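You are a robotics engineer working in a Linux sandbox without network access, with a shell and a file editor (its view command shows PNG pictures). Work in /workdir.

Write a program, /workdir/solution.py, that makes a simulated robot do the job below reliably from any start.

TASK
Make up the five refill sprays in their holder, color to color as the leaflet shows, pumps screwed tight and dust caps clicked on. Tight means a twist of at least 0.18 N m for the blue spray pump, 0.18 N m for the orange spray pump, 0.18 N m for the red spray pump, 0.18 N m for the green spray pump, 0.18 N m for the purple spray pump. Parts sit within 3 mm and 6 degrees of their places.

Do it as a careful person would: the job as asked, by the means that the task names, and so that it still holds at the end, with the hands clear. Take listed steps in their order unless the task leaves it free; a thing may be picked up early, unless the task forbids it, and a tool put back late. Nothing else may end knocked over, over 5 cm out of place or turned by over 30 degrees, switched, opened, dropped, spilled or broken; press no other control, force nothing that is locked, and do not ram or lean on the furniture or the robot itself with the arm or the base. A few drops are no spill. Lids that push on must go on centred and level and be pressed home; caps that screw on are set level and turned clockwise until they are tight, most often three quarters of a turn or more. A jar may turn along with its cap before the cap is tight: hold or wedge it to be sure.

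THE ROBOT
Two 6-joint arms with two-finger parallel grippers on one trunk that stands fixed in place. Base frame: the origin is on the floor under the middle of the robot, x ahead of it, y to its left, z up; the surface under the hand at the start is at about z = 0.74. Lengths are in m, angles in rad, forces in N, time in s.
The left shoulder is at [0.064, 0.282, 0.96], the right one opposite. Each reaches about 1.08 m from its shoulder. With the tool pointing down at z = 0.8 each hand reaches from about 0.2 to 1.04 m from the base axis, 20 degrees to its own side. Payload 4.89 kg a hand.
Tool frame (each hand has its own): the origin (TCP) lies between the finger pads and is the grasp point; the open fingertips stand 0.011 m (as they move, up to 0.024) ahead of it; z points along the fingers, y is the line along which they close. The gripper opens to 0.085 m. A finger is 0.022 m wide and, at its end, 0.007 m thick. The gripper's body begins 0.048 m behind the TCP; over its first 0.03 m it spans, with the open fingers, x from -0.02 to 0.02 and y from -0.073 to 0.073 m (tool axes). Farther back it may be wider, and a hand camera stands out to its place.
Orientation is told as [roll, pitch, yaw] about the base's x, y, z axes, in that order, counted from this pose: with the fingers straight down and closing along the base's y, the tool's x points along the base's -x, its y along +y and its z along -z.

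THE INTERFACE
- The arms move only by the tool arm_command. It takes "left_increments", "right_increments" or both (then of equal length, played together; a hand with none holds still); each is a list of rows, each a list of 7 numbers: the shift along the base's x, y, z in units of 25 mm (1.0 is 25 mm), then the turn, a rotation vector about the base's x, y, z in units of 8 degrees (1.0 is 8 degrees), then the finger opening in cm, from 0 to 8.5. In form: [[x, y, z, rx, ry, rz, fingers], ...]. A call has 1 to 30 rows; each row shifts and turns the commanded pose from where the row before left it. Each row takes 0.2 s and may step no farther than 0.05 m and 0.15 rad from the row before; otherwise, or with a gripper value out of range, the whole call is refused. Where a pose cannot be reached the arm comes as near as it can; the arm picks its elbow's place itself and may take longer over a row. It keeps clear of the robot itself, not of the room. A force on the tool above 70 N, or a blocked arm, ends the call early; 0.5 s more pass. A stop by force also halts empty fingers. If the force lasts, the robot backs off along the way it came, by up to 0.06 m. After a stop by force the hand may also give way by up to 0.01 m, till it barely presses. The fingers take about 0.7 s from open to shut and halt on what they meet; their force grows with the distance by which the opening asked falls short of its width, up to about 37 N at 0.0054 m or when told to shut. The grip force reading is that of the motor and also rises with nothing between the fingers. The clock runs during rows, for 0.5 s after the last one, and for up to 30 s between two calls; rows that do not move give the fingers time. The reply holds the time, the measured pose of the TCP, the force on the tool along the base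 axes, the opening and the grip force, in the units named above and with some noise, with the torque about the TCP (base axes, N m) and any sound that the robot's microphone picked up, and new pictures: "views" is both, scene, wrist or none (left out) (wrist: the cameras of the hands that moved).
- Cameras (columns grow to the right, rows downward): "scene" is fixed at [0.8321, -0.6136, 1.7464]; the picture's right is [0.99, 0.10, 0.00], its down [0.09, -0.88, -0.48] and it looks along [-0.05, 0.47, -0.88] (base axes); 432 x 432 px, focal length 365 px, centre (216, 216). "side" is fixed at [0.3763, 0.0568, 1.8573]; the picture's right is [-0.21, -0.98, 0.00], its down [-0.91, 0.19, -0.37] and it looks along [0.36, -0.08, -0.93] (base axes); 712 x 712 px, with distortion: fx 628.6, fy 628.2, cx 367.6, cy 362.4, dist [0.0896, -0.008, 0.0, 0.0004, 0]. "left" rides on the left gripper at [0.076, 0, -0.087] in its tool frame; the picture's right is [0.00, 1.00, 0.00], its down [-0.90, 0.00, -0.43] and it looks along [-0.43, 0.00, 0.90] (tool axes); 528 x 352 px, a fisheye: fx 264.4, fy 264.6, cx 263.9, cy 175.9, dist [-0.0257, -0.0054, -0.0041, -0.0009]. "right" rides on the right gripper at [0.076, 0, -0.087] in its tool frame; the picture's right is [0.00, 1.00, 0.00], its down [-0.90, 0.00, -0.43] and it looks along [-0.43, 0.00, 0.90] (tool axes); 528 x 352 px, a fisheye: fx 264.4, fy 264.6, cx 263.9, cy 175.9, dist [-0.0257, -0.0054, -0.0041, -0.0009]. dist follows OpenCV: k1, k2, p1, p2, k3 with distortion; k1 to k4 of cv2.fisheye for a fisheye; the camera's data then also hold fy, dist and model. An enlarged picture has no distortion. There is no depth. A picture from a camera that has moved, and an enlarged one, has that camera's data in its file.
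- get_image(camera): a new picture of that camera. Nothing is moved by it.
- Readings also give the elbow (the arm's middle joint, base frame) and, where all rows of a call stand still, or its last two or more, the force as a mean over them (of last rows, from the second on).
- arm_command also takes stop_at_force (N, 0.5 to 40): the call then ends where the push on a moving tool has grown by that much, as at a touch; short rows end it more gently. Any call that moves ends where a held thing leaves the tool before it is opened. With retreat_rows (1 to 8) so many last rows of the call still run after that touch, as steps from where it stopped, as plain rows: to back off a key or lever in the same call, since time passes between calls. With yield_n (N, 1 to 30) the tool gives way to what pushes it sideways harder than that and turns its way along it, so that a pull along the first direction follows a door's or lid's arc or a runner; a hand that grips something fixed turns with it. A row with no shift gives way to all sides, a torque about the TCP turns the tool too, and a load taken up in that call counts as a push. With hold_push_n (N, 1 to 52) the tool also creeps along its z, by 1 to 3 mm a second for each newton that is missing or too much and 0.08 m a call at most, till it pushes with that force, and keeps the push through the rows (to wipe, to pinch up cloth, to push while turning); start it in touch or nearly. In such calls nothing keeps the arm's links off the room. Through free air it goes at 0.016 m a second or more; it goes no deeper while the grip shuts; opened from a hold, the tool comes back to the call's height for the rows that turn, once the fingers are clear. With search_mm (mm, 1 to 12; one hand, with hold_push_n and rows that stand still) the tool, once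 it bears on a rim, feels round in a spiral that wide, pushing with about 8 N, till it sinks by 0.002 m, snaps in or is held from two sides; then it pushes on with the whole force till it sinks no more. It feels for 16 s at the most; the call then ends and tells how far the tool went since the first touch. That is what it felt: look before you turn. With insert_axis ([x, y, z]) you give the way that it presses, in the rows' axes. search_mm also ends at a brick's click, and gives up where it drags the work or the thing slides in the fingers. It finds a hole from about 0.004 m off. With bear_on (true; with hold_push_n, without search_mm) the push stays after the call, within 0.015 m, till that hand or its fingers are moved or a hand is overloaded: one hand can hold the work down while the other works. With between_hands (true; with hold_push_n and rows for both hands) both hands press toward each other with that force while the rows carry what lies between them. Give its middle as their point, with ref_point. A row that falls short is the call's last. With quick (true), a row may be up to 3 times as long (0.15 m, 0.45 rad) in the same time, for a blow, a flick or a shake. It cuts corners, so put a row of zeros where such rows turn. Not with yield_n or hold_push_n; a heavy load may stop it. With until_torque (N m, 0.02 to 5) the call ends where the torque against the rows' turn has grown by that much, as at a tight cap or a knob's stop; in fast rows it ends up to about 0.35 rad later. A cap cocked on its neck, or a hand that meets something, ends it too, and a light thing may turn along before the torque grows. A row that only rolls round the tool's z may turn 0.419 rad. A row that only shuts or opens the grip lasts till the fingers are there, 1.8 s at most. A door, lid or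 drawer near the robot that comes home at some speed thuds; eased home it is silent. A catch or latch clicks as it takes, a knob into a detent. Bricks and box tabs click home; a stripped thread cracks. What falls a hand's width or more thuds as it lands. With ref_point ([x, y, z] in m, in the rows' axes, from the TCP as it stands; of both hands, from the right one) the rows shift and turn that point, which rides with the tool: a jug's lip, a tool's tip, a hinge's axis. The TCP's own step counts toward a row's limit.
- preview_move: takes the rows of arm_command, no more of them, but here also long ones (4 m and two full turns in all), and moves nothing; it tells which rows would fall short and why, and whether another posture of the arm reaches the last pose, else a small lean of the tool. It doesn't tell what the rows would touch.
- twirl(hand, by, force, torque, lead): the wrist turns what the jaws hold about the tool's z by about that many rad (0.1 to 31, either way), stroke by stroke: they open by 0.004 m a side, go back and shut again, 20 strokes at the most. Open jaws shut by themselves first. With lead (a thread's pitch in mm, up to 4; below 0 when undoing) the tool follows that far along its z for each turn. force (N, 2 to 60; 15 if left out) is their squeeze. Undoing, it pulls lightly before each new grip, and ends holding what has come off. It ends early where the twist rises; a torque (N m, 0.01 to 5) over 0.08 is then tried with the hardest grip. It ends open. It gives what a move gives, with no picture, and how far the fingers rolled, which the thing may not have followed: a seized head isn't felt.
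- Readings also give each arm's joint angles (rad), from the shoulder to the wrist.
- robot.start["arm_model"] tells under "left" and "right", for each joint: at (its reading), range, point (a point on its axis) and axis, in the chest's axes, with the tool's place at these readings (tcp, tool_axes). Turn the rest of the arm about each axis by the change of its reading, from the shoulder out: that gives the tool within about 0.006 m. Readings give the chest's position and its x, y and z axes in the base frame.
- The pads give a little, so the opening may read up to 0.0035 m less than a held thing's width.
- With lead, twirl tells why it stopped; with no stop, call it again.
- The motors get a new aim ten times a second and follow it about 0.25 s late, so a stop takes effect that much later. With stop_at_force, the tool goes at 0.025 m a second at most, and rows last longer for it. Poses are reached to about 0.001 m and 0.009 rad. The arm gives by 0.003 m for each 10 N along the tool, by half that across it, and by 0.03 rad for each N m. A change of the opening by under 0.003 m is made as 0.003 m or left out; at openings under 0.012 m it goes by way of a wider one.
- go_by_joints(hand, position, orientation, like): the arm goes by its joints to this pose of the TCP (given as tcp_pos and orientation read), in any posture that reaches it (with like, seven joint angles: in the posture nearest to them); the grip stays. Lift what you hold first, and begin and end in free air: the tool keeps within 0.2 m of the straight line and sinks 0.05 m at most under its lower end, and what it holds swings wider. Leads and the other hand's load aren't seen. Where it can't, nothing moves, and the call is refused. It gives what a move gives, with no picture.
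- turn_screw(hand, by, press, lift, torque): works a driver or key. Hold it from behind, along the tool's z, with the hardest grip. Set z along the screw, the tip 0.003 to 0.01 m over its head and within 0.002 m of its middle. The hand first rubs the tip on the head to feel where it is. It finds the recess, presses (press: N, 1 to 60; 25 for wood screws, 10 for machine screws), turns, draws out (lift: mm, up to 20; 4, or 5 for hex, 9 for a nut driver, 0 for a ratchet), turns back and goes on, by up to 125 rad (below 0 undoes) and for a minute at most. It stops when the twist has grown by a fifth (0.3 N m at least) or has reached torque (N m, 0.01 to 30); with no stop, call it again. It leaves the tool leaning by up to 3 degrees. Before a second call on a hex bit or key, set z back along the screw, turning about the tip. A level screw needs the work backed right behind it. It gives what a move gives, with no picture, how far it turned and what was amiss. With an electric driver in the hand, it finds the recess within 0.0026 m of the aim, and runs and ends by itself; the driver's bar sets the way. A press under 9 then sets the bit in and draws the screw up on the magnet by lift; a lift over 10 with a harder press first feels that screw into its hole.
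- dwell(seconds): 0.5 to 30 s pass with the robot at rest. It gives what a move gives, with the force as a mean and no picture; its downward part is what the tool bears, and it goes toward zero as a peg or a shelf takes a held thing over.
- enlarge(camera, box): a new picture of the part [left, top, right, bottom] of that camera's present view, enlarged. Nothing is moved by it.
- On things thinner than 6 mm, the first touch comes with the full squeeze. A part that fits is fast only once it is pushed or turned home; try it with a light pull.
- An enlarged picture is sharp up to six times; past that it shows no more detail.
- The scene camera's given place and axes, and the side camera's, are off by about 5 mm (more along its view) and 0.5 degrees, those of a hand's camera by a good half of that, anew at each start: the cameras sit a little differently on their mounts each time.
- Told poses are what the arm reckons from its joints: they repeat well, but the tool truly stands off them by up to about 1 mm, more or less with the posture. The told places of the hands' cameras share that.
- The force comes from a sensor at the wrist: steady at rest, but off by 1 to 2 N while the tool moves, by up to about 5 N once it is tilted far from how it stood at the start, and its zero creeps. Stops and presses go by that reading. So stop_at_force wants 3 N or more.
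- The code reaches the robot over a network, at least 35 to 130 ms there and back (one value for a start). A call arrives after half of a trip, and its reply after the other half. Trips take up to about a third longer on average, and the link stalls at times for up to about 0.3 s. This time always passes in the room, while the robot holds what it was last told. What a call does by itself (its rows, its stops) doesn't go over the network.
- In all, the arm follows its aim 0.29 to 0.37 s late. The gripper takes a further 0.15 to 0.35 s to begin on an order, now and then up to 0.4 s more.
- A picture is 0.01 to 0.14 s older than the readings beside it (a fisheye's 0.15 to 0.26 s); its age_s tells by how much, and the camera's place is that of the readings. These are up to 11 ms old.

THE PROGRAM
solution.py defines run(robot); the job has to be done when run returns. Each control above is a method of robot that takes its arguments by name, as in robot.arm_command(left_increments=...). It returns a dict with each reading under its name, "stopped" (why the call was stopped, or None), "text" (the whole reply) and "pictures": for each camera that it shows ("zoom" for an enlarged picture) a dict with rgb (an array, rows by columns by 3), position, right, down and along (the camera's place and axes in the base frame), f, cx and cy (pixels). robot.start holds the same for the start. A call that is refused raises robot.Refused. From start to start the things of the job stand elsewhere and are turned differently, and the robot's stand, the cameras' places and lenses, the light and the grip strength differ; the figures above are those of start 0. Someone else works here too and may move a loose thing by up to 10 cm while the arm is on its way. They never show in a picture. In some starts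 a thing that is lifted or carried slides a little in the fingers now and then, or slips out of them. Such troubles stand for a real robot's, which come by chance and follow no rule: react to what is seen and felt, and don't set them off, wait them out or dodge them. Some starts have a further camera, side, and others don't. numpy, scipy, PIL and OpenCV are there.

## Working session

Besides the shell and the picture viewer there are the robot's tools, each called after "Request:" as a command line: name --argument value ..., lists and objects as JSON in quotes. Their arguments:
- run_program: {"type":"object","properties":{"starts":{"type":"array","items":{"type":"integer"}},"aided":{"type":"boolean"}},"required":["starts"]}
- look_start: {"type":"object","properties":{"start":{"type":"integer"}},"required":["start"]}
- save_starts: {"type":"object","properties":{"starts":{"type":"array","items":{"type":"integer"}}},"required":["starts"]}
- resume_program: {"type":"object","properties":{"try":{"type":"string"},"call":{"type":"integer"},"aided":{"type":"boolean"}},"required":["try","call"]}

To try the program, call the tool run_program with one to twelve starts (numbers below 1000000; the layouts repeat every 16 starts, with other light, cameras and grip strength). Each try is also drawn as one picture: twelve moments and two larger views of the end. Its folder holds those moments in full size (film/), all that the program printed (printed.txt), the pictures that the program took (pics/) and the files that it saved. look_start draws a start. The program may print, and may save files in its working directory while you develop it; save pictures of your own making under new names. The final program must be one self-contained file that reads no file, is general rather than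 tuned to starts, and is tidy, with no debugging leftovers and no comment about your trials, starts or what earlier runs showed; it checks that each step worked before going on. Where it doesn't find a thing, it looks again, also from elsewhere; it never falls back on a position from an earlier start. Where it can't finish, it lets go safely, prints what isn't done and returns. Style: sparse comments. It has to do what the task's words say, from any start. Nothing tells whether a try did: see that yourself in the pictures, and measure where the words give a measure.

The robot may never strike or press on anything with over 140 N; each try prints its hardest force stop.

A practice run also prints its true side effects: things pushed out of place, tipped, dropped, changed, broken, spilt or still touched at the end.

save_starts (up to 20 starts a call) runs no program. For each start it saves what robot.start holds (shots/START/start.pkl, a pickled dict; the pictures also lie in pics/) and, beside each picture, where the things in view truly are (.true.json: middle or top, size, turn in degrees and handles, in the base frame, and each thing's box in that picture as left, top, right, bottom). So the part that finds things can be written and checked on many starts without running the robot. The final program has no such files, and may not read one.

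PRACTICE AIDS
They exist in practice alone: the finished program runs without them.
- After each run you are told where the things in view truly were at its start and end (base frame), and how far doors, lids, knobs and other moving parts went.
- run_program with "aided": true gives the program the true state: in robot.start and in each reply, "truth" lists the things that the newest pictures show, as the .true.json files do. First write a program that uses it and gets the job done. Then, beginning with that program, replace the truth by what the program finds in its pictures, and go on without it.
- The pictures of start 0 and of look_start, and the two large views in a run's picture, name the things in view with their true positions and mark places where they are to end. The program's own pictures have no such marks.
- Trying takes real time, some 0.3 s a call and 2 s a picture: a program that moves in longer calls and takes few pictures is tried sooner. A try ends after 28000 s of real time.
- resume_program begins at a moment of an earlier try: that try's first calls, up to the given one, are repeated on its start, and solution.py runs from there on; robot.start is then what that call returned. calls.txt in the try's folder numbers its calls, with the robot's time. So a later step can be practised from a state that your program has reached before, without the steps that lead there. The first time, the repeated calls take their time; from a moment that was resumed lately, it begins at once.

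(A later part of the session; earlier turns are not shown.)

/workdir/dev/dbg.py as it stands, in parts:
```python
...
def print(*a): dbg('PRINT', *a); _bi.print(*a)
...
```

```bash
cd /workdir; cat src/60_plan.py
```

```text
# ---------------------------------------------------------------- planning

NO_LOAD = np.zeros((0, 3))
FAR = 0.03
RANDOM = np.random.default_rng(0)
PARKED = {"left": shifted(TOOL_DOWN, (0.38, 0.45, 1.12)), "right": shifted(TOOL_DOWN, (0.38, -0.29, 1.12))}
SIGHT = unit((-0.25, 0, 0.97))
# Shifts and turns that may bring a part out from under something, the smallest first.
ESCAPES = sorted(([*distance * level(bearing) + min(slope * distance, 0.06) * UP, yaw]
                  for distance, bearing, slope, yaw in itertools.product(
                      (0.02, 0.035, 0.05, 0.07, 0.1), np.radians(np.arange(0, 360, 20)), (0, 0.4, 1), (0, 0.6, -0.6))),
                 key=lambda step: np.linalg.norm(step[:3]) + 0.15 * abs(step[3]))


@functools.cache
def hand_skin(millimetres):
    """Points on the hand, in clusters with a middle and a reach each."""
    points = np.vstack([fingers(millimetres / 1000).skin(0.006), PALM.skin(0.011)])
    layer = np.digitize(points[:, 2], (-0.085, -0.025))
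    clusters = [points[layer == i] for i in range(3)]
    return [(p, p.mean(0), norm(p - p.mean(0)).max()) for p in clusters]


class Line:
    """A straight move that turns about the upright the way the wrist can, keeping level things level."""

    def __init__(self, hand, A, B):
        self.A, self.shift = A, B[:3, 3] - A[:3, 3]
        _, _, z, w = Rotation.from_rotvec(rotation_between(A, B)).as_quat()
        self.yaw = 2 * np.arctan2(z, w)
        self.swing = rotation_between(A, pose(turn=-self.yaw * UP) @ B)
        if abs(self.yaw) > 0.3:
            rolls = [joints(hand, self.at(t))[0][5] for t in np.linspace(0, 1, 7)]
            if np.abs(np.diff(rolls)).max() > np.pi:
                self.yaw -= 2 * np.pi * np.sign(self.yaw)
        self.turn = np.hypot(self.yaw, norm(self.swing))

    def at(self, t):
        T = pose(turn=t * self.yaw * UP) @ pose(turn=t * self.swing) @ self.A
        T[:3, 3] = self.A[:3, 3] + t * self.shift
        return T


class Space:
    """What one arm has to keep clear of."""

    def __init__(self, hand, solids):
        self.hand, self.solids = hand, solids

    def gap(self, T, points, middle=None, reach=None):
        if not len(points):
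            return FAR
        if middle is None:
            middle, reach = points.mean(0), 0.07
        return self.solids.near(apply(T, middle), reach + FAR).gaps(apply(T, points)).min(initial=FAR)

    def room(self, T, width):
        """The least gap around the hand and arm; below zero where the pose is out of reach."""
        if not in_reach(self.hand, T, 0.03):
            return -1.0
        capsules = links(self.hand, T)
        cores = np.concatenate([np.linspace(a, b, 6) for a, b, _ in capsules])
        gaps = self.solids.gaps(cores).min(0) - np.repeat([radius for _, _, radius in capsules], 6) - 0.01
        return min(gaps.min(), *(self.gap(T, *cluster) for cluster in hand_skin(round(width * 1000))))

    def sweep(self, poses, width, need, load=NO_LOAD, load_need=None):
        """The least room on the way through the poses, or -1 as soon as it is under the need."""
        least, load_need = FAR, need if load_need is None else load_need
        for A, B in zip(poses, poses[1:]):
            line, t = Line(self.hand, A, B), 0.0
            length = norm(line.shift) + 0.15 * line.turn + 1e-6
            while True:
                T = line.at(t)
                room, gap = self.room(T, width), self.gap(T, load)
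                if room < need or gap < load_need:
                    return -1.0
                least = min(least, room)
                if t == 1:
                    break
                t = min(1, t + (0.005 + max(min(room, gap), 0)) / length)
        return least

    def route(self, A, B, width, load=NO_LOAD):
        """The poses that lead from A to B: well over all loose things if need be, else by some detour."""
        def free(a, b, space=self):
            ends = [T for T in (a, b) if T is A or T is B]
            return space.sweep([a, b], width, min([0.015] + [self.room(T, width) - 0.002 for T in ends]), load,
                               min([0.015] + [self.gap(T, load) - 0.002 for T in ends])) > -1

        if self.room(B, width) == -1:
            return None
        if self.room(A, width) == -1:
            eased = [T for T in (Line(self.hand, A, PARKED[self.hand]).at(t) for t in (0.03, 0.1, 0.3)) if in_reach(self.hand, T)]
            rest = eased and self.route(eased[0], B, width, load)
            return eased[:1] + rest if rest else None
        high = Space(self.hand, self.solids + box((0.3, -2, 0), (2, 2, TABLE + 0.095)))
        if free(A, B, self if norm((B - A)[:2, 3]) < 0.06 else high):
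            return [B]
        for pull, rise in sorted(itertools.product((0, 0.07, 0.15, 0.25), (0, 0.03, 0.06, 0.1, 0.15, 0.22)), key=sum):
            height = max(A[2, 3], B[2, 3]) + rise
            a, b = (shifted(T, [-min(pull, max(T[0, 3] - 0.5, 0)), 0, height - T[2, 3]]) for T in (A, B))
            if free(A, a) and free(b, B) and free(a, b, high):
                return [a, b, B]
        return self.detour(A, B, free)

    def detour(self, A, B, free):
        """Grow random paths from both ends till two of them meet."""
        trees = [[[A]], [[B]]]
        for turn in range(400):
            side = turn % 2
            path = trees[side][RANDOM.integers(len(trees[side]))]
            place = RANDOM.uniform((0.35, -0.3, 0.9), (0.85, 0.3, 1.15)) + 0.2 * SIDES[self.hand] * Y
            line = Line(self.hand, path[-1], rolled(self.hand, place, -UP, RANDOM.uniform(-2, 2)))
            T = shifted(line.at(RANDOM.uniform() ** 3), RANDOM.normal((-0.01, 0, 0.02), 0.02))
            if in_reach(self.hand, T) and free(path[-1], T):
                trees[side].append(path + [T])
                for other in sorted(trees[1 - side], key=lambda other: apart(other[-1], T))[:2]:
                    if free(other[-1], T):
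                        out, back = (other, path + [T]) if side else (path + [T], other)
                        return out[1:] + back[::-1]
        return None

    def way_in(self, T, width, need):
        """The pose from which open fingers come straight to T, and the room they have."""
        if self.room(T, width) >= need:
            for back in (-T[:3, 2], UP):
                start = shifted(T, 0.055 * back)
                room = self.sweep([T, start], width, need)
                if room > 0:
                    return start, room
        return None, -1.0

    def way_out(self, T, width, load, need, standing):
        """The poses that lift a held part clear: straight up, or first out from under something."""
        clear = (rise for rise in (0.007, 0.025) if not standing or self.gap(shifted(T, rise * UP), load) > 0.002)
        raised, lifted = shifted(T, next(clear, 0.07) * UP), shifted(T, 0.08 * UP)
        heights = apply(T, load)[:, 2]
        top = load[heights > heights.max() - 0.01]
        if self.sweep([T, lifted], width, need, top if standing else load, min(self.gap(T, load), 0.002) - 0.0005) > 0:
            if standing or self.sweep([shifted(T, 0.02 * UP), lifted], width, need, load, 0.003) > 0:
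                return [lifted]
        if self.sweep([T, raised], width, need) < 0:
            return None
        for *shift, yaw in ESCAPES:
            out = shifted(raised @ pose(turn=yaw * raised[2, :3]), shift)
            up = shifted(out, max(lifted[2, 3] - out[2, 3], 0.01) * UP)
            if all(self.gap(shifted(out, share * (up - out)[:3, 3]), load) > 0.005 for share in (0.6, 0.3, 0.8)):
                begun = Line(self.hand, raised, out).at(0.01 / norm(np.array(shift)))
                if self.sweep([up, out, begun], width, need + 0.001, load, 0.0025) > 0 and self.room(begun, width) > need:
                    return [raised, out, up]
        return None


class Grip:
    """A way to take a part: the tool's pose in the part's frame, and what it is good for."""

    def __init__(self, part, hand, T, width, cost, firm):
        self.part, self.hand, self.width, self.firm = part, hand, width, firm
        self.G = inverse(part.T) @ T
        self.slant = tilt(-self.G[:3, 2])
        self.fits = firm and self.slant < (1.1 if part.kind == "pump" else 0.55 if part.kind == "cap" else 0.85)
        self.cost = cost + 1.2 * self.slant ** 2 * self.fits - 0.8 * SIDES[hand] * T[1, 3] + 0.1 * abs(joints(hand, T)[0][5])
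        self.planned = T
        for missed in part.missed:
            self.cost += 1.2 * (apart(T, missed.planned, 0.03) < 0.015)
            self.cost += 0.3 * (hand == missed.hand and abs(self.slant - missed.slant) < 0.1)
        self.opening = self.start = self.lift = self.felt = None

    @property
    def load(self):
        return apply(inverse(self.G), self.part.shape.points)

    def holds(self, width):
        return width > 0.0015 and abs(width - self.felt) < 0.004

    def shut(self, tool, width):
        """Take the grip from where the part lay as the fingers shut: they centre it and square it up."""
        self.felt = width
        planned, seen = inverse(self.G), inverse(tool) @ self.part.T
        if self.firm:
            axis, middle = seen[:3, 2] * (1, 0, 1), apply(seen, self.part.shape.middle) * (1, 0, 1)
            seen = frame(middle, axis, planned[:3, 0]) @ pose(-self.part.shape.middle)
        self.G = inverse(seen)


# Where on its axis a part is held, and how far the fingertips pass that point.
HOLDS = {"bottle": (0.019, (0.01,)), "pod": (0.0139, (0.0035, 0.001)), "pump": (0.019, (0.006, 0.002)),
         "cap": (0.004, (0.007, 0.002))}
# How far a leaning hand swings to each side as it screws.
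SWING = 0.7
# How far over its seat a part begins to enter.
ENTRIES = {"bottle": 0.03, "pod": 0.0278, "pump": 0.0807, "cap": 0.0217}


def tool_pose(point, closing, lean, width, beyond):
    """The tool's pose with its fingertips so far beyond a point, leaning about the closing line."""
    z = apply(pose(turn=lean * closing), unit(np.cross(closing, np.cross(closing, UP))))
    return frame(point + (beyond - fingertip(width)) * z, z, np.cross(closing, z))


def over_point(point, aim, turn=0.0, offset=(0, 0, 0.0135)):
    """The tool's pose with this offset of it on a point, aimed so and then turned about the upright."""
    return pose(point, turn * UP) @ aim @ pose(-np.array(offset))


def grips(part):
    """All ways to take a part, the best first."""
    T, axis = part.T, part.T[:3, 2]
    lying = abs(axis[2]) < 0.7
    base = frame(T[:3, 3], axis, UP + 0.01 * X)

    def across(base, angles):
        lines = [base[:3, :3] @ level(angle) for angle in np.radians(angles)]
        return [line for line in lines if abs(line[2]) < min(abs(other[2]) for other in lines) + 0.15]

    around = across(base, np.arange(0, 360, 15))
    closings = across(T, (0, 90, 180, 270)) if part.kind == "bottle" else around
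    height, depths = HOLDS[part.kind]
    holds = [(height, closings, WIDTHS[part.kind], depth, 0.8 * i, True) for i, depth in enumerate(depths)]
    if part.kind == "bottle":
        holds += [(0.0425, around, 0.0236, 0.003, 1.5, False)]
    if part.kind == "pump" and lying:
        holds += [(z, around, 0.004, 0.005, 1.2 - 10 * z, False) for z in (-0.01, -0.028, -0.043)]
        holds += [(0.046, around, 0.019, 0.004, 1.5, False), (height, (axis, -axis), 0.024, -0.01, 2.5, False)]
    found = []
    for z, lines, width, depth, cost, firm in holds:
        for hand, closing, lean in itertools.product(SIDES, lines, np.radians(np.arange(-60, 61, 7.5 if lying else 15))):
            tool = tool_pose(apply(T, z * UP), closing, lean, width, depth)
            if in_reach(hand, tool):
                found.append(Grip(part, hand, tool, width, cost + 0.7 * lean ** 2, firm))
    return sorted(found, key=lambda grip: grip.cost)


def pinches(part):
    """Makeshift grips, drawn at random, that are only good for getting a part out of a tight place."""
    points, axis = part.solids.skin(0.002), part.T[:3, 2]
    found = []
    for _ in range(30000):
        closing = level(RANDOM.uniform(0, 2 * np.pi)) + RANDOM.normal(0, 0.2) * UP
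        closing, lean = unit(closing), RANDOM.uniform(-1.2, 1.2)
        askew = min(np.arcsin(abs(closing @ axis)), np.arccos(abs(closing @ axis)))
        if askew > 0.4:
            continue
        T = tool_pose(points[RANDOM.integers(len(points))] + RANDOM.normal(0, 0.005, 3), closing, lean, 0.02, 0)
        x, y, z = apply(inverse(T), points).T
        outside = np.maximum(np.abs(x) - 0.011, z - fingertip(0.02))
        pinched, brushed = outside < -0.0025, outside < 0.0015
        if pinched.sum() < 8 or np.ptp(y[brushed]) > min(np.ptp(y[pinched]) + 0.002, 0.06):
            continue
        low, high = y[pinched].min(), y[pinched].max()
        ends = [np.column_stack([x, z])[pinched & (np.abs(y - end) < 0.0008)] for end in (low, high)]
        overlap = max(cv2.pointPolygonTest(cv2.convexHull(np.float32(a)), tuple(point), True)
                    for a, b in (ends, ends[::-1]) for point in b[::max(1, len(b) // 6)])
        if -overlap < 0.3 * (high - low):
            T = T @ pose((0, (low + high) / 2, fingertip(0.02) - fingertip(high - low)))
            cost = 3 + 3 * askew + 0.7 * lean ** 2 - 0.3 * np.log(pinched.sum())
            found += [Grip(part, hand, T, high - low, cost, False) for hand in SIDES if in_reach(hand, T)]
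    return sorted(found, key=lambda grip: grip.cost)


def crowding(room):
    return 2.5 * max(0, 1 - room / 0.007) ** 2


class Planner:
    def __init__(self, world):
        self.world, self.need = world, 0.0015

    def space(self, hand, without=()):
        other = "left" if hand == "right" else "right"
        return Space(hand, self.world.solids(without) + self.world.walls()
                     + arm_solids(other, PARKED[other], 0.085).grown(0.03))

    def try_pick(self, grip, space):
        """Work out the way to and from a grip; gives its cost, which is inf where there is no room."""
        T = grip.part.T @ grip.G
        if space.room(T, grip.width) < self.need:
            return np.inf
        best = np.inf
        for gap, cost in ((0.007, 0), (0.0035, 0.6)):
            opening = max(grip.width + 2 * gap, 0.014)
            start, room = space.way_in(T, opening, self.need) if cost < best else (None, 0)
            if start is not None and cost + crowding(room) < best:
                best, grip.opening, grip.start = cost + crowding(room), opening, start
        grip.lift = best < np.inf and space.way_out(T, grip.width, grip.load, self.need, grip.part.T[2, 2] > 0.95)
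        return grip.cost + best if grip.lift else np.inf

    def best_pick(self, part, candidates, follow_up, without=()):
        """The cheapest of these grips that has room and a follow-up, with that follow-up."""
        spaces = {hand: self.space(hand, [part, *without]) for hand in SIDES}
        best, least, known = None, np.inf, {}
        for grip in candidates:
            if grip.cost >= least:
                break
            key = (grip.hand, *np.round([*grip.G[2], grip.width], 3))
            if known.get(key, True) is None:
                continue
            cost = self.try_pick(grip, spaces[grip.hand])
            if cost < least:
                if key not in known:
                    known[key] = follow_up(grip)
                if known[key] is not None:
                    best, least = grip, cost
        return best

    def set_down(self, grip, T, space, rise, need=0.003):
        """The room there is to lower a held part to T, let go and draw back; below zero if under the need."""
        tool = T @ grip.G
        back, room = space.way_in(tool, max(grip.width + 0.009, 0.014), need)
        return room if back is None else min(room, space.sweep([tool, shifted(tool, rise * UP)], grip.width, need))

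    def fitting(self, grip, without=(), roll=None):
        """The best pose of a held part in its seat, of those that differ by a turn about its axis.

        Roll is that of a hand that has the part already; less room will do for it.
        """
        part, world = grip.part, self.world
        margin, need = (0.1, 0.003) if roll is None else (0.04, 0.0005)
        stack, seat, rise = world.stack(part.colour), world.seat(part), ENTRIES[part.kind] + 0.03
        space = self.space(grip.hand, [part, *stack, *without])
        loose = join(other.solids for other in world.known([part, *without]) if not other.seated)
        column = lattice(0, 0, np.arange(0, rise, 0.01))[:, None] + apply(seat, part.shape.points)
        if loose.gaps(column.reshape(-1, 3)).min(initial=1) < 0:
            return None
        own = Space(grip.hand, join(other.solids for other in stack))
        options = []
        for yaw in np.radians(np.arange(0, 360, 90 if part.kind == "bottle" else 15)):
            T = seat @ pose(turn=yaw * UP)
            angles = joints(grip.hand, T @ grip.G)[0]
            if all(in_reach(grip.hand, shifted(T @ grip.G, height * UP), margin) for height in (0, rise)):
                options.append((0.1 * abs(angles[5] - (roll or 0)) + 0.3 * abs(angles[4] - np.pi / 2), T))
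        best, least = None, np.inf
        for cost, T in sorted(options, key=lambda option: option[0]):
            if cost < least and min(own.gap(T @ grip.G, *c) for c in hand_skin(round(grip.width * 1000))) > need - 0.0055:
                room = self.set_down(grip, T, space, rise, need)
                if room > 0 and cost + crowding(room - 0.004) < least:
                    best, least = T, cost + crowding(room - 0.004)
        return best

    def direct(self, part, without=(), hands=SIDES):
        """A grip that takes a part straight to its seat."""
        candidates = [grip for grip in grips(part) if grip.fits and grip.hand in hands]
        return self.best_pick(part, candidates, lambda grip: self.fitting(grip, without), without)

    def spots(self, part):
        """Open places on the table, the best first."""
        world = self.world
        places = lattice(np.arange(world.table[0, 0] + 0.1, 0.85, 0.025), np.arange(-0.35, 0.4, 0.025), TABLE + 0.01)
        gaps = world.solids([part])[1:].gaps(places).min(0)
        merit = 4 * np.minimum(gaps, 0.11) - 0.5 * norm(places[:, :2] - (0.56, 0)) - 0.2 * norm(places - part.last)
        kept = []
        for i in np.argsort(-merit):
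            if gaps[i] > 0.04 and len(kept) < 4 and all(norm(places[i] - other) > 0.08 for other in kept):
                kept.append(places[i])
        return kept

    def staging(self, grip, onward=True):
        """A pose on the open table to set a held part down in; with onward, one that leads on to its seat."""
        part, space = grip.part, self.space(grip.hand, [grip.part])
        standing = part.kind != "pump" and grip.slant < 1.1
        along = heading(grip.G[:3, 2] + 0.01 * grip.G[:3, 0])
        along = level(np.round(along / (np.pi / 2)) * np.pi / 2 if part.kind == "bottle" else along)
        for spot, yaw in itertools.product(self.spots(part), np.radians((180, 135, 225, 90, 270, 45, 315, 0))):
            if standing:
                T = frame([*spot[:2], TABLE + HALF_LENGTHS[part.kind]], UP, level(yaw))
            else:
                T = frame([*spot[:2], TABLE + WIDTHS[part.kind] / 2], level(yaw), UP) @ inverse(frame(0 * UP, UP, -along))
            lifted = shifted(T, 0.02 * UP)
            if space.gap(lifted, part.shape.points) > 0.012 and self.set_down(grip, shifted(T, 0.002 * UP), space, 0.05) > 0:
                before, part.T = part.T, T
                leads_on = not onward or self.direct(part)
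                part.T = before
                if leads_on:
                    return T
        return None

    def pick(self, part):
        """The next grip on the way to seating a part, and whether it is only to set something down elsewhere."""
        grip = self.direct(part)
        if grip:
            return grip, False
        grip = self.best_pick(part, grips(part), self.staging)
        seat = self.world.seat(part)[:3, 3]
        loose = [(min(norm(other.middle - part.middle), norm(other.middle - seat)), other)
                 for other in self.world.known([part]) if not other.seated]
        loose = [other for distance, other in sorted(loose, key=lambda pair: pair[0]) if distance < 0.13]
        for count, other in enumerate(loose, 1):
            if not grip and (self.direct(part, loose[:count]) or self.best_pick(part, grips(part), self.staging, loose[:count])):
                grip = self.best_pick(other, grips(other), self.aside)
        grip = grip or self.best_pick(part, grips(part), self.aside) or self.best_pick(part, pinches(part), self.aside)
        for other in loose:
            grip = grip or self.best_pick(other, grips(other), self.aside)
        if not grip:
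            raise Trouble(f"there is no room to take the {part}")
        return grip, True

    def aside(self, grip):
        return self.staging(grip, onward=False)

    def overhead(self, part, arms):
        """A hand and its orientation for working on a part's seat from above; it leans only for a far seat."""
        point = apply(self.world.seat(part), (0.02 if part.kind == "pump" else HALF_LENGTHS[part.kind] + 0.008) * UP)
        spaces = {hand: self.space(hand, [part, *self.world.stack(part.colour)]) for hand in SIDES}
        best, most = None, 0.0
        for lean in (0, 0.2, 0.3, 0.4, 0.5, 0.6):
            turns = np.linspace(-1, 1, 9) * (SWING if lean else 1.2) * (part.kind == "pump")
            for hand, space in spaces.items():
                if lean:
                    aims = [frame(0 * UP, np.sin(lean) * level(heading(point - arm_base(hand)) + aside) - np.cos(lean) * UP, top)
                            for aside in (0, -0.3, 0.3, -0.6, 0.6) for top in (UP, -UP)]
                else:
                    aims = [shifted(rolled(hand, point, -UP, roll), -point) for roll in np.arange(-1.5, 1.6, 0.5)]
                for aim in aims:
                    poses = [over_point(point + rise * UP, aim, turn) for rise, turn in [(0.06, 0), *((0, t) for t in turns)]]
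                    room = min(space.room(T, 0.045) for T in poses)
                    merit = (min(room, 0.012) + 0.004 - 0.001 * abs(joints(hand, poses[0])[0][5])
                             - 0.002 * (arms[hand].off(PARKED[hand]) < 0.01))
                    if room > 0.001 and merit > most:
                        best, most = (hand, aim), merit
            if most > 0.005:
                break
        if not best:
            raise Trouble(f"there is no room over the {part}")
        return best

    def viewpoint(self, arm, point, targets, taken, without, distance):
        """A pose and route from which the camera sees the most of some points, from a new side."""
        space, solids = self.space(arm.hand), self.world.solids(without)
        aim = frame(arm.camera.told[:3, 3], SIGHT, X)
        options = []
        for lean, bearing in [(0, 0), *itertools.product((0.35, 0.65, 0.95), np.radians(np.arange(0, 360, 30)))]:
            out = np.cos(lean) * UP + np.sin(lean) * level(bearing)
            fresh = min([np.arccos(min(out @ unit(eye - point), 1)) for eye in taken] + [0.7])
            for reach in (distance, 1.35 * distance):
                eye = point + reach * out
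                seen = np.mean(solids.first_hit(eye, targets - eye) > 0.99)
                for yaw in np.radians(np.arange(0, 360, 60)):
                    T = frame(eye, -out, level(yaw)) @ inverse(aim)
                    effort = norm(rotation_between(arm.T, T)) + 3 * norm(T[:3, 3] - arm.T[:3, 3])
                    options.append((0.06 * effort + 0.25 * lean + 3 * reach - 2 * seen - 1.5 * fresh, T))
        for _, T in sorted(options, key=lambda option: option[0]):
            if in_reach(arm.hand, T, 0.2) and space.room(T, arm.opening) > 0.02:
                route = space.route(arm.T, T, arm.opening)
                if route:
                    return route
        return None
```

```bash
cd /workdir; sed -n 1,330p src/80_job.py
```

```text
# ---------------------------------------------------------------- the job

# Where the hands stand to see the whole table: x, y and a lean to the left.
SURVEY = {"left": ((0.52, 0.48, 0.1), (0.8, 0.48, 0.1), (0.8, 0.2, 0), (0.52, 0.2, 0)),
          "right": ((0.52, -0.28, -0.3), (0.8, -0.28, -0.3), (0.8, -0.06, 0), (0.52, -0.06, 0))}
WHOLE_VIEW, NEAR_VIEW = (94, 40, 434, 220), (144, 0, 382, 230)
TWIST = 0.25


class Job:
    def __init__(self, robot):
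        self.robot = robot
        self.arms = {hand: Arm(robot, hand) for hand in SIDES}
        self.world = World()
        self.planner = Planner(self.world)
        self.held = None
        self.holder_moved = False

    # ---- getting about

    def go(self, arm, T):
        """Take the hand, and what it holds, to a pose by a clear route."""
        held = self.held if self.held and self.held.hand == arm.hand else None
        space = self.planner.space(arm.hand, [held.part] if held else [])
        route = space.route(arm.T, T, *((held.width, held.load) if held else (max(arm.opening, arm.width),)))
        if not route:
            raise Trouble(f"the {arm.hand} arm has no clear route")
        arm.move(route, 0.03 if held else 0.04)

    def park(self, arm):
        if arm.off(PARKED[arm.hand]) > 0.01:
            self.go(arm, PARKED[arm.hand])

    def use(self, hand):
        """One arm works while the other is parked."""
        self.park(self.arms["left" if hand == "right" else "right"])
        return self.arms[hand]

    def arm_for(self, point):
        """The arm on the side of a point; near the middle, the one that is at work."""
        working = sum(SIDES[hand] * (arm.off(PARKED[hand]) > 0.01) for hand, arm in self.arms.items())
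        return self.use("left" if point[1] + 0.04 * working > 0 else "right")

    # ---- looking

    def survey(self, shift=(0, 0, 0)):
        """Pictures of the whole table from high up."""
        views = []
        for hand, stands in SURVEY.items():
            arm = self.use(hand) if self.world.trays else self.arms[hand]
            for i, (x, y, lean) in enumerate(stands):
                T = shifted(pose((x, y, 1.12), lean * X) @ TOOL_DOWN, shift)
                while not in_reach(hand, T):
                    T = shifted(T, -0.005 * X)
                if self.world.trays and i == 0:
                    self.go(arm, T)
                else:
                    arm.move([T])
                views.append(arm.look(WHOLE_VIEW))
            arm.move([PARKED[hand]])
            balance(arm.camera, views[-len(stands):])
        return views

    def calibrate(self, arm):
        """Learn how the hand's camera sits from views of the holder on all sides; gives the holder's pose."""
        world, views = self.world, []
        space = Space(arm.hand, world.solids() + world.walls() + box((0, -1, 0), (2, 1, TABLE + 0.1)))
        for lean, yaw, distance in ((0, 0, 0.3), (0, -1.3, 0.19), (0.6, 0, 0.22), (0, 1.3, 0.19)):
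            turn = pose(turn=yaw * UP) @ pose(turn=-lean * Y) @ TOOL_DOWN
            for nearer in (0, 0.05, 0.1, 0.15):
                point = world.holder[:3, 3] + nearer * unit((-1, SIDES[arm.hand], 0))
                T = shifted(turn, point - apply(turn, arm.camera.told[:3, 3] + distance * SIGHT))
                route = in_reach(arm.hand, T) and space.room(T, arm.opening) > 0.01 and space.route(arm.T, T, arm.opening)
                if route:
                    arm.move(route)
                    views.append(arm.look(NEAR_VIEW))
                    break
        arm.move(space.route(arm.T, PARKED[arm.hand], arm.opening) or [shifted(arm.T, 0.1 * UP), PARKED[arm.hand]])
        T, quality = calibrate(arm.camera, views, SHAPES["holder"], world.holder)
        dbg("calibrated", arm.hand, quality, T[:3, 3], len(views))  # dbg
        if quality < 0.7:
            arm.camera.error = np.eye(4)
            raise Trouble("the holder is not where it was seen")
        return T

    def agree(self, holders):
        """Give each arm the bias that makes both see the holder in the same place."""
        mean = np.mean(holders, 0)
        self.world.holder = frame([*mean[:2, 3], HOLDER_TOP], UP, mean[:3, 0])
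        for arm, T in zip(self.arms.values(), holders):
            arm.camera.bias += (T - self.world.holder)[:3, 3]
            arm.read(arm.reply)

    def get_to_know(self):
        """Find the table, the holder, the trays and the parts."""
        world = self.world
        for arm in self.arms.values():
            arm.move([shifted(arm.T, max(1.12 - arm.T[2, 3], 0) * UP), PARKED[arm.hand]])
        for shift in ((0, 0, 0), (0.04, 0.03, 0.03), (-0.05, -0.03, 0.05), (0.02, 0, -0.03)):
            try:
                views = self.survey(shift)
                world.holder, support = find_holder(views)
                if support < 0.25:
                    continue
                world.table = find_table(views)
                world.leaflet = find_leaflet(views, world.table)[0]
                self.agree([self.calibrate(arm) for arm in self.arms.values()])
                trays = find_trays(views, world.table)
                dbg("room", world.table.ravel(), world.holder[:3, 3], [(T[:3, 3], round(float(support), 2)) for T, _, support in trays])  # dbg
                if min(support for _, _, support in trays) > 0.35:
                    world.trays = [tray[:2] for tray in trays]
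                    world.discover(views)
                    dbg_parts(world)  # dbg
                    return
            except Trouble as trouble:
                print(trouble)
        raise Trouble("the holder and the trays were not found")

    def close_up(self, arm, point, targets, without=(), count=2, distance=0.22):
        """Views of a place from different sides."""
        views = []
        for _ in range(count):
            route = self.planner.viewpoint(arm, point, targets, [view.eye for view in views], without, distance)
            if route:
                arm.move(route)
                views.append(arm.look_at(point, distance - 0.125))
        if not views:
            raise Trouble(f"the {arm.hand} camera cannot get a view")
        return views

    def inspect(self, arm, part):
        """Look closely at a loose part and at what lies around it."""
        point = part.middle
        views = self.close_up(arm, point, apply(part.T, part.shape.points[::5]), [part], 2 + (part.failures > 0))
        self.world.update(views, point)
        dbg_parts(self.world, point)  # dbg
        if part.T is None or norm(part.middle - point) > 0.02:
            raise Trouble(f"the {part} is not where it was")

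    def look_around(self, point, distance):
        around = point + distance * lattice((-0.15, 0, 0.15), (-0.15, 0, 0.15), 0)
        self.world.update(self.close_up(self.arm_for(point), point, around, (), 3, distance), point)

    def look_everywhere(self):
        world = self.world
        views = self.survey(RANDOM.uniform(-0.03, 0.03, 3))
        holder, support = find_holder(views)
        if support > 0.3 and apart(holder, world.holder) > 0.006:
            world.move_holder(holder)
        self.holder_moved = False
        world.update(views, world.holder[:3, 3])

    def search(self, part):
        """Look for a lost part: around its last place, over the whole table, in its seat and in all nooks."""
        world, seat = self.world, self.world.seat(part)[:3, 3]
        last = seat if part.last is None else part.last
        nooks = [apply(T, (0.019, y, 0.018)) for T, _ in world.trays for y in (-0.05, 0.05)]
        nooks += [apply(world.holder, (x, 0, 0)) for x in (-0.1, 0.1)]
        looks = [(self.look_around, np.array([*last[:2], TABLE + 0.02]), 0.28), (self.look_everywhere,)]
        looks.insert(0 if norm((last - seat)[:2]) < 0.04 or part.failures > 1 else 2, (self.look_in_seat, part))
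        looks += [(self.look_around, nook, 0.22) for nook in sorted(nooks, key=lambda nook: norm(nook - last))]
        for look, *arguments in looks:
            if part.T is None:
                look(*arguments)
        dbg_parts(world, part.last)  # dbg
        if part.T is None and not self.feel_seated(part):
            raise Trouble(f"the {part} was not found")

    def look_in_seat(self, part):
        height = self.examine(self.arm_for(self.world.seat(part)[:3, 3]), part)[1]
        if height is not None:
            part.seated, part.done = True, part.kind in ("bottle", "pod") and height < 0.003

    def sight_seat(self, colour, views, hidden=Solids(), without=()):
        """Measure where the holder stands, and the bottle of this colour in it; gives whether either showed."""
        world, bottle = self.world, self.world.parts[colour, "bottle"]
        others = join(part.solids for part in world.known(without)) + hidden
        showing = sum(len(visible_edges(view, SHAPES["holder"], world.holder, others)[0]) for view in views) > 30
        T, support = fit(SHAPES["holder"], world.holder, views, others, (0.005, 0.003, 0.002, 0.001, 0.0007),
                         (0.003, 0.003, 0.0007, 0.001, 0.001, 0.02) if showing else (0.0005,) * 3 + (0.001,) * 3)
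        dbg("holder", (T - world.holder)[:3, 3] * 1000, rotation_between(world.holder, T), support, showing)  # dbg
        if support > 0.45:
            world.move_holder(T)
        elif showing:
            self.holder_moved = True
            raise Trouble("the holder is not where it was")
        return (bottle.seated and self.sight_bottle(bottle, views, hidden, without)) or showing

    def sight_bottle(self, bottle, views, hidden, without):
        others = self.world.solids([bottle, *without]).grown(-0.0005) + hidden
        T, support = fit(bottle.shape, bottle.T, views, others, (0.002, 0.001, 0.0007),
                         (0.0006, 0.0006, 0.0001, 0.002, 0.002, 0.02))
        dbg("bottle", (T - bottle.T)[:3, 3] * 1000, support)  # dbg
        if support > 0.4:
            bottle.T = T
        return support > 0.4

    # ---- taking and letting go

    def follow(self, part, views):
        """Refine a part's pose with the views from the way in."""
        T, score, shown = self.world.judge(part, part.T, views, (0.004, 0.002, 0.001, 0.0007), 0.001)
        dbg("follow", part, (T - part.T)[:3, 3] * 1000, score, shown)  # dbg
        if shown > 0.35 * len(views):
            if score < 0.45:
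                part.T = None
                raise Trouble(f"the {part} is not where it was")
            reversed_ = T[:3, 2] @ part.T[:3, 2] < 0
            part.T = T if abs(T[2, 2]) < 0.997 else frame(T[:3, 3], np.sign(T[2, 2]) * UP, T[:3, 0])
            if reversed_:
                raise Trouble(f"the {part} lies the other way round")

    def take(self, grip):
        arm, part = self.use(grip.hand), grip.part
        before = part.middle
        arm.opening = min(arm.opening, grip.opening)
        self.go(arm, grip.start)
        arm.set_fingers(grip.opening)
        views = [arm.look_at(part.middle, 0.04)]
        self.follow(part, views)
        correction = (part.middle - before) * (1, 1, 0.5)
        try:
            arm.move([shifted(grip.planned, correction)], 0.01, stop_at_force=5)
            views.append(arm.look_at(part.middle, 0.035))
            self.follow(part, views)
            arm.set_fingers(0)
            if not max(grip.width - 0.005, 0.0015) < arm.width < grip.width + (0.003 if grip.firm else 0.006):
                raise Trouble(f"the fingers did not close on the {part} as they should")
        except Trouble:
            arm.set_fingers(max(grip.opening, arm.width + 0.005))
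            arm.move([grip.start], 0.01)
            raise
        grip.shut(arm.T, arm.width)
        self.held, part.clicked = grip, False
        if len(grip.lift) > 1:
            arm.move([shifted(T, correction) for T in grip.lift], 0.005, stop_at_force=10)
        else:
            arm.move([shifted(grip.lift[0], correction)], 0.015)

    def held_points(self, arm):
        return apply(arm.T, self.held.load)

    def feel_in_hand(self, arm, view):
        """Correct the grip by where a view shows the held part."""
        grip, part = self.held, self.held.part
        if not grip.holds(arm.width):
            raise Trouble(f"the {part} has slipped in the fingers")
        expected = arm.T @ inverse(grip.G)
        T, support = fit(part.shape, expected, [view], Solids(), (0.008, 0.005, 0.003, 0.002, 0.001, 0.0007),
                         (0.003, 0.0003, 0.003, 0.005, 0.12, 0.005), part.colour, arm.T)
        loose = T  # dbg
        ends = np.outer((-1, 1), HALF_LENGTHS[part.kind] * UP)
        slid = norm(view.project(apply(T, ends)) - view.project(apply(expected, ends))).max() / view.scale(T[:3, 3])
        if slid < 0.001:
            T, support = fit(part.shape, expected, [view], Solids(), (0.0015, 0.001, 0.0007),
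                             (0.0004, 0.0003, 0.0004, 0.003, 0.008, 0.003), axes=arm.T)
        dbg_hand(arm, part, expected, loose, T, slid, support)  # dbg
        if support > 0.3:
            grip.G = inverse(T) @ arm.T

    def let_go(self, arm, T):
        """Open the fingers on a part that now rests at T, if that is known, and draw back."""
        grip, self.held = self.held, None
        grip.part.T = T
        space = self.planner.space(arm.hand, [grip.part, *self.world.stack(grip.part.colour)])
        arm.set_fingers(max(grip.width + 0.009, arm.width + 0.006, 0.014))
        back = space.way_in(arm.T, arm.opening, -0.003)[0]
        arm.move([shifted(arm.T, -0.055 * arm.T[:3, 2]) if back is None else back], 0.012)

    def set_aside(self):
        """Put the held part down on the open table."""
        grip = self.held
        arm, part = self.arms[grip.hand], grip.part
        self.feel_in_hand(arm, arm.look_at(self.held_points(arm), 0.012))
        T = self.planner.staging(grip)
        T = self.planner.aside(grip) if T is None else T
        if T is None:
            raise Trouble(f"there is no room to put the {part} down")
        self.go(arm, shifted(T @ grip.G, 0.035 * UP))
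        self.feel_in_hand(arm, arm.look_at(self.held_points(arm), 0.012))
        tool = T @ grip.G
        arm.move([shifted(tool, 0.02 * UP)], 0.01, stop_at_force=5)
        near = shifted(tool, 0.006 * UP)
        arm.play(arm.steps(arm.T, near, 0.005) + arm.steps(near, shifted(tool, -0.003 * UP), 0.001), stop_at_force=3)
        self.let_go(arm, T)

    def abandon(self):
        """Let go of a part whose place in the fingers is not known, as low down as it can be brought."""
        arm, part = self.arms[self.held.hand], self.held.part
        try:
            if arm.width > 0.0015:
                self.go(arm, shifted(arm.T, (self.planner.spots(part)[0] - arm.T[:3, 3]) * (1, 1, 0)))
        except Trouble as trouble:
            print(trouble)
        try:
            if arm.width > 0.0015:
                arm.lower(TABLE + 0.02, 3, 0.003)
        finally:
            part.T = arm.T @ inverse(self.held.G)
            self.let_go(arm, None)

    # ---- putting together

    def clicked(self, part):
        """Whether a click has been heard while working on this part."""
        for arm in self.arms.values():
            part.clicked, arm.heard = part.clicked or "snap" in arm.heard, ""
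        return part.clicked

    def insert(self):
        """Put the held part in its seat."""
        grip = self.held
        arm, part, world = self.arms[grip.hand], grip.part, self.world
        target = self.planner.fitting(grip, roll=joints(arm.hand, arm.T)[0][5])
        if target is None:
            raise Trouble(f"there is no room to fit the {part}")
        turn, entry = inverse(world.seat(part)) @ target, ENTRIES[part.kind]
        rest = THREAD_LENGTH if part.kind == "pump" else 0

        def over(height):
            return shifted(world.seat(part) @ turn @ grip.G, height * UP)

        def hidden():
            return part.shape.solids.at(arm.T @ inverse(grip.G)).grown(0.001)

        self.go(arm, over(entry + 0.025))
        self.feel_in_hand(arm, arm.look_at(self.held_points(arm), 0.015))
        mouth = apply(world.holder, POCKETS[part.colour] + np.outer((0, SEATS[part.kind]), UP))
```

```bash
cd /workdir; sed -n 330,600p src/80_job.py; cat dev/build.py; cat dev/x_drop.py
```

```text
        mouth = apply(world.holder, POCKETS[part.colour] + np.outer((0, SEATS[part.kind]), UP))
        if not self.sight_seat(part.colour, [arm.look_at(mouth, 0.075)], hidden(), [part]):
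            self.sight_seat(part.colour, [arm.look(NEAR_VIEW)], hidden(), [part])
        arm.move([over(entry + 0.007)], 0.01)
        points = self.held_points(arm)
        view = arm.look_at(np.vstack([points, points.mean(0) - (HALF_LENGTHS[part.kind] + 0.025) * UP]), 0.02)
        self.feel_in_hand(arm, view)
        if part.kind != "bottle":
            self.sight_bottle(world.parts[part.colour, "bottle"], [view], hidden(), [part])
        arm.align(over(entry + 0.004))
        heights = [*np.arange(entry + 0.0025, entry - 0.005, -0.0015), *np.arange(entry - 0.008, rest + 0.004, -0.005),
                   *np.arange(rest + 0.003, rest - 0.0045, -0.001)]
        start = arm.T @ inverse(over(entry + 0.004))
        arm.play([start @ over(height) for height in heights], stop_at_force=5)
        dbg("down", part, "short by", (arm.T - over(rest))[:3, 3] * 1000)  # dbg
        before = np.inf
        while 0.004 < (arm.T - over(rest))[2, 3] < before - 0.002:
            before = (arm.T - over(rest))[2, 3]
            arm.play([arm.T] * 2, hold_push_n=6, search_mm=4, insert_axis=[0, 0, -1])
            arm.lower(over(rest - 0.003)[2, 3], 5, 0.002)
            dbg("searched", part, "short by", (arm.T - over(rest))[:3, 3] * 1000)  # dbg
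        if (arm.T - over(rest))[2, 3] > 0.004 and not self.clicked(part):
            arm.move([shifted(arm.T, (over(entry + 0.025) - arm.T)[2, 3] * UP)], 0.01)
            raise Trouble(f"the {part} did not go in")
        if part.kind == "cap":
            arm.lower(arm.T[2, 3] - 0.012, 16)
        part.seated, part.turned = True, 0.0
        self.let_go(arm, world.seat(part) @ turn @ pose(rest * UP))
        height = self.check(arm, part, rest)
        part.done = height < 0.003 and (part.kind in ("bottle", "pod") or part.kind == "cap" and self.clicked(part))

    def see_seated(self, part, views, height, closely):
        """The height of a part over its seat, if the views show it standing there."""
        world = self.world
        expected, others = shifted(world.seat(part), height * UP), world.solids([part]).grown(-0.0005)
        if part.T is not None:
            expected[:3, :3] = part.T[:3, :3]
        T, support = fit(part.shape, expected, views, others, (0.003, 0.002, 0.001, 0.0007),
                         (0.003, 0.003, 0.003, 0.05, 0.05, 0.05) if closely else (0.0007, 0.0007, 0.001, 0.01, 0.01, 0.02))
        match = agreement(part.shape, T, part.colour, views, others, world.painted(part.colour, [part]))[0]
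        off = (T - expected)[:3, 3]
        dbg("check", part, off * 1000, np.degrees(tilt(T[:3, 2])), support, match)  # dbg
        if support > 0.45 and match > 0.6 and norm(off) < (0.003 if closely else 0.0015) and tilt(T[:3, 2]) < 0.08:
            part.T = shifted(T, -off[2] * UP)
            return height + off[2]
        return None

    def examine(self, arm, part, height=0.0):
        """Views of a part's seat from two sides, and the part's height over it if they show it there."""
        seat = self.world.seat(part)
        views = self.close_up(arm, apply(seat, part.shape.middle), apply(seat, part.shape.body), [part])
        self.sight_seat(part.colour, views, part.shape.solids.at(seat))
        found = (self.see_seated(part, views, guess, True) for guess in dict.fromkeys([height, *PLAY[part.kind]]))
        return views, next((height for height in found if height is not None), None)

    def check(self, arm, part, height=0.0):
        """Make sure that a part stands in its seat, and give its height over it; if not, it is loose again."""
        found = self.see_seated(part, [arm.look_at(part.middle, 0.05)], height, False)
        if found is None:
            views, found = self.examine(arm, part, height)
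        if found is not None:
            return found
        part.T, part.seated, part.done = None, False, False
        self.world.discover(views)
        if part.T is None or norm((part.T - self.world.seat(part))[:3, 3]) < 0.012:
            if self.feel_seated(part):
                return (part.T - self.world.seat(part))[2, 3]
        raise Trouble(f"the {part} does not sit as it should")

    def feel_top(self, part, force):
        """Push down on a part's seat with the fingertips; gives how far over its place the part's top is met."""
        seat = self.world.seat(part)
        opening, top = (0.022, 0.031) if part.kind == "pump" else (0, HALF_LENGTHS[part.kind])
        hand, aim = self.planner.overhead(part, self.arms)
        arm = self.use(hand)
        lowest = (-0.011 * np.sign(round(aim[2, 0], 2)), 0, fingertip(opening))
        T = over_point(apply(seat, top * UP), aim, offset=lowest)
        arm.opening = min(arm.opening, 0.045)
        self.go(arm, shifted(T, 0.055 * UP))
        arm.set_fingers(opening)
        if not arm.lower(T[2, 3] + 0.012, 3, 0.003):
            arm.lower(T[2, 3] - 0.005 - force / 3000, force)
        height = (arm.T - T)[2, 3]
        dbg("felt", part, height * 1000)  # dbg
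        arm.move([shifted(T, 0.055 * UP)], 0.012)
        arm.set_fingers(0.045)
        return arm, height

    def feel_seated(self, part):
        """Find out by touch whether a part is in its seat."""
        height = self.feel_top(part, 3)[1]
        if -0.002 < height < max(PLAY[part.kind]) + 0.0025:
            part.T, part.seated = shifted(self.world.seat(part), height * UP * (part.kind in ("pump", "cap"))), True
            part.done = part.kind in ("bottle", "pod")
        return part.seated

    def press(self, cap):
        """Push a cap home with shut fingers."""
        arm, height = self.feel_top(cap, 20 + 12 * (cap.failures % 2))
        cap.done = self.check(arm, cap) < 0.003 and (self.clicked(cap) or height < 0.0007)
        if not cap.done:
            raise Trouble(f"the {cap} did not click on")

    def collar(self, pump):
        """Where a pump is held while it is screwed."""
        height = max(THREAD_LENGTH - pump.turned * THREAD_PITCH / (2 * np.pi), 0)
        return apply(self.world.seat(pump), (0.02 + height) * UP)

    def screw(self, arm, pump, aim, way):
        """Turn a pump some way on (1) or off (-1); gives whether the twist was reached.

        An upright hand twirls it. A leaning one swings about its axis, and trusts the twist only
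        when a fresh grip meets it at once.
        """
        if tilt(-aim[:3, 2]) < 0.1:
            stopped = arm.call(self.robot.twirl, hand=arm.hand, by=6.3 * way, force=30, lead=1000 * THREAD_PITCH * way,
                               **({"torque": TWIST} if way > 0 else {}))
            pump.turned += way * max(abs(arm.reply["fingers rolled"]), 0.5)
            return "torque asked" in str(stopped)
        point = self.collar(pump)
        arm.set_fingers(0.045)
        now = rotation_between(aim, arm.T)[2]
        if arm.play([over_point(point, aim, turn) for turn in np.linspace(now, way * SWING, 14)], stop_at_force=10):
            raise Trouble(f"the hand cannot swing about the {pump}")
        arm.align(over_point(point, aim, way * SWING))
        arm.set_fingers(0)
        start = arm.T
        stopped = arm.play([over_point(point - way * turn * THREAD_PITCH / (2 * np.pi) * UP, aim, way * (SWING - turn))
                            for turn in np.linspace(0, 2 * SWING, 31)[1:]], until_torque=TWIST if way > 0 else 1.0)
        angle = norm(rotation_between(start, arm.T))
        pump.turned += way * max(angle, 0.5)
        dbg("stroke", pump, pump.turned, stopped)  # dbg
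        return "torque" in str(stopped) and angle < 0.3

    def tighten(self, pump):
        """Screw a pump down till the twist is reached; one that jams on the way is screwed off again."""
        hand, aim = self.planner.overhead(pump, self.arms)
        arm, seat, tight = self.use(hand), self.world.seat(pump), False
        arm.opening = min(arm.opening, 0.045)
        self.go(arm, over_point(self.collar(pump) + 0.05 * UP, aim))
        arm.set_fingers(0.045)
        self.sight_seat(pump.colour, [arm.look_at(pump.middle, 0.075)])
        arm.align(over_point(self.collar(pump) + 0.03 * UP, aim))
        try:
            arm.move([over_point(self.collar(pump), aim)], 0.01, stop_at_force=5)
            arm.set_fingers(0)
            if abs(arm.width - WIDTHS["pump"]) > 0.003:
                pump.T, pump.seated = None, False
                raise Trouble(f"the {pump} is not on its bottle")
            while pump.jammed and pump.turned > -3:
                self.screw(arm, pump, aim, -1)
            while not (pump.jammed or tight) and pump.turned < 35:
                tight = self.screw(arm, pump, aim, 1)
        finally:
            arm.set_fingers(0.045)
            arm.move([shifted(arm.T, 0.055 * UP)], 0.012)
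        if pump.jammed:
            pump.T, pump.seated, pump.jammed = shifted(seat, THREAD_LENGTH * UP), False, False
            raise Trouble(f"the {pump} has to be set on anew")
        pump.T = self.world.seat(pump)
        height = self.check(arm, pump)
        pump.T = shifted(pump.T, height * UP - (pump.T - self.world.seat(pump))[2, 3] * UP)
        pump.done = tight and (height < 0.003 or pump.turned > 17)
        if not pump.done:
            pump.jammed = height > 0.003 and pump.failures % 2 == 1
            pump.turned = min(pump.turned, 20)
            raise Trouble(f"the {pump} is not screwed tight")

    # ---- the whole

    def advance(self, part):
        """Take one part a step nearer to done."""
        if self.holder_moved:
            self.look_everywhere()
        if part.T is None and not part.seated:
            self.search(part)
        if part.seated:
            if not part.done:
                (self.tighten if part.kind == "pump" else self.press)(part)
            return
        arm = self.arm_for((2 * part.T[:3, 3] + self.world.seat(part)[:3, 3]) / 3)
        self.inspect(arm, part)
        grip, aside = self.planner.pick(part)
        if grip.hand != arm.hand or grip.part is not part:
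            self.inspect(self.use(grip.hand), grip.part)
            grip, aside = self.planner.pick(part)
        dbg("grip", grip.part, grip.hand, "aside", aside, "slant", np.degrees(grip.slant), "width", grip.width, len(grip.lift))  # dbg
        grip.part.missed.append(grip)
        self.take(grip)
        (self.set_aside if aside else self.insert)()
        grip.part.missed.pop()

    def recover(self):
        """After a trouble, free the hand of what it holds."""
        for step in (self.set_aside, self.abandon):
            try:
                if self.held:
                    arm = self.arms[self.held.hand]
                    arm.set_fingers(0)
                    (step if self.held.holds(arm.width) else self.abandon)()
            except Trouble as trouble:
                print(trouble)

    def work_on(self, kind):
        """Seat all parts of one kind, from the holder's far end on."""
        parts = self.world.parts
        for _ in range(50):
            ready = [parts[colour, kind] for colour in COLOURS[::-1 if self.world.holder[0, 0] > 0.2 else 1]
                     if all(parts[colour, below].done for below in KINDS[:KINDS.index(kind)])]
            waiting = [part for part in ready if not part.done and part.failures < 9]
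            if not waiting:
                return
            part = min(waiting, key=lambda part: (part.failures // 3, not part.seated, part.T is None and part.last is None))
            dbg("=====", part, part.failures)  # dbg
            try:
                self.advance(part)
            except Trouble as trouble:
                print(trouble)
                part.failures += 1
                self.recover()
            self.clicked(part)

    def review(self):
        """Look over the finished sprays once more."""
        world = self.world
        caps = [part for part in world.known() if part.kind == "cap" and part.done]
        point = apply(world.holder, SEATS["cap"] * UP)
        arm = self.arm_for(point)
        views = self.close_up(arm, point, apply(world.holder, lattice((-0.14, 0, 0.14), 0, (0, 0.11))), caps, 2, 0.28)
        self.sight_seat(COLOURS[0], views)
        for cap in caps:
            height = self.see_seated(cap, views, 0, False)
            cap.done = (self.check(arm, cap) if height is None else height) < 0.003

    def work(self):
        self.get_to_know()
        for _ in range(3):
            for kind in KINDS:
                self.work_on(kind)
            try:
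                self.review()
            except Trouble as trouble:
                print(trouble)
                continue
            if all(part.done for part in self.world.parts.values()):
                break
        for arm in self.arms.values():
            self.park(arm)


def run(robot):
    dbg_start(robot)  # dbg
    job = Job(robot)
    dbg_job(job)  # dbg
    try:
        job.work()
    except Trouble as trouble:
        print(trouble)
    dbg_end(job)  # dbg
    undone = [str(part) for part in job.world.parts.values() if not part.done]
    print("Not done: " + ", ".join(undone) if undone else "All five sprays are made up.")
import glob,sys,re
mode=sys.argv[1] if len(sys.argv)>1 else 'dev'
F=sorted(glob.glob('/workdir/src/*.py')); src=[open(f).read() for f in F]
if mode=='final':
    s=''.join(l for l in ''.join(src).splitlines(True) if not l.rstrip().endswith('# dbg'))
else:
    s=src[0]+open('/workdir/dev/dbg.py').read()+''.join(src[1:])
    if mode!='dev': s+=open('/workdir/dev/'+mode).read()
open('/workdir/solution.py','w').write(s); compile(s,'solution.py','exec'); print(len(s.splitlines()),'lines')

_rng = np.random.default_rng(int(abs(_tm.time() * 1000)) % 100000)
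_go = Job.go
_DROPS = dict(left=5)
def _dropping_go(self, arm, T):
    g = self.held
    if g and g.hand == arm.hand and _DROPS['left'] > 0 and _rng.random() < dict(bottle=.22, pod=.25, pump=.15, cap=.3)[g.part.kind] and not getattr(g.part, '_dropped', 0):
        route = self.planner.space(arm.hand, [g.part]).route(arm.T, T, g.width, g.load)
        if route:
            poses = []
            for A, B in zip([arm.T, *route], route): poses += arm.steps(A, B, .03)
            arm.play(poses[:1 + int(_rng.random() * len(poses))] )
            _DROPS['left'] -= 1; g.part._dropped = 1
            dbg('PRACTICE DROP', g.part, apply(arm.T @ inverse(g.G), [0, 0, 0]))
            arm.set_fingers(g.width + .012)
            raise Trouble('practice drop of the %s' % g.part)
    return _go(self, arm, T)
Job.go = _dropping_go
```

```bash
cd /workdir; ls runs/020_start1001 runs/020_start1001/film; python - <<'E'
from PIL import Image
im=Image.open('runs/020_start1001/film.png'); print(im.size)
E
```

```text
runs/020_start1001:
calls.txt
dbg.txt
film
film.png
moves.txt
pics
printed.txt
solution.py
states.pkl
views.pkl

runs/020_start1001/film:
00_0s.png
01_58s.png
02_113s.png
03_196s.png
04_320s.png
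05_495s.png
06_680s.png
07_910s.png
08_1154s.png
09_1423s.png
10_1772s.png
11_2125s.png
(1280, 1000)
```

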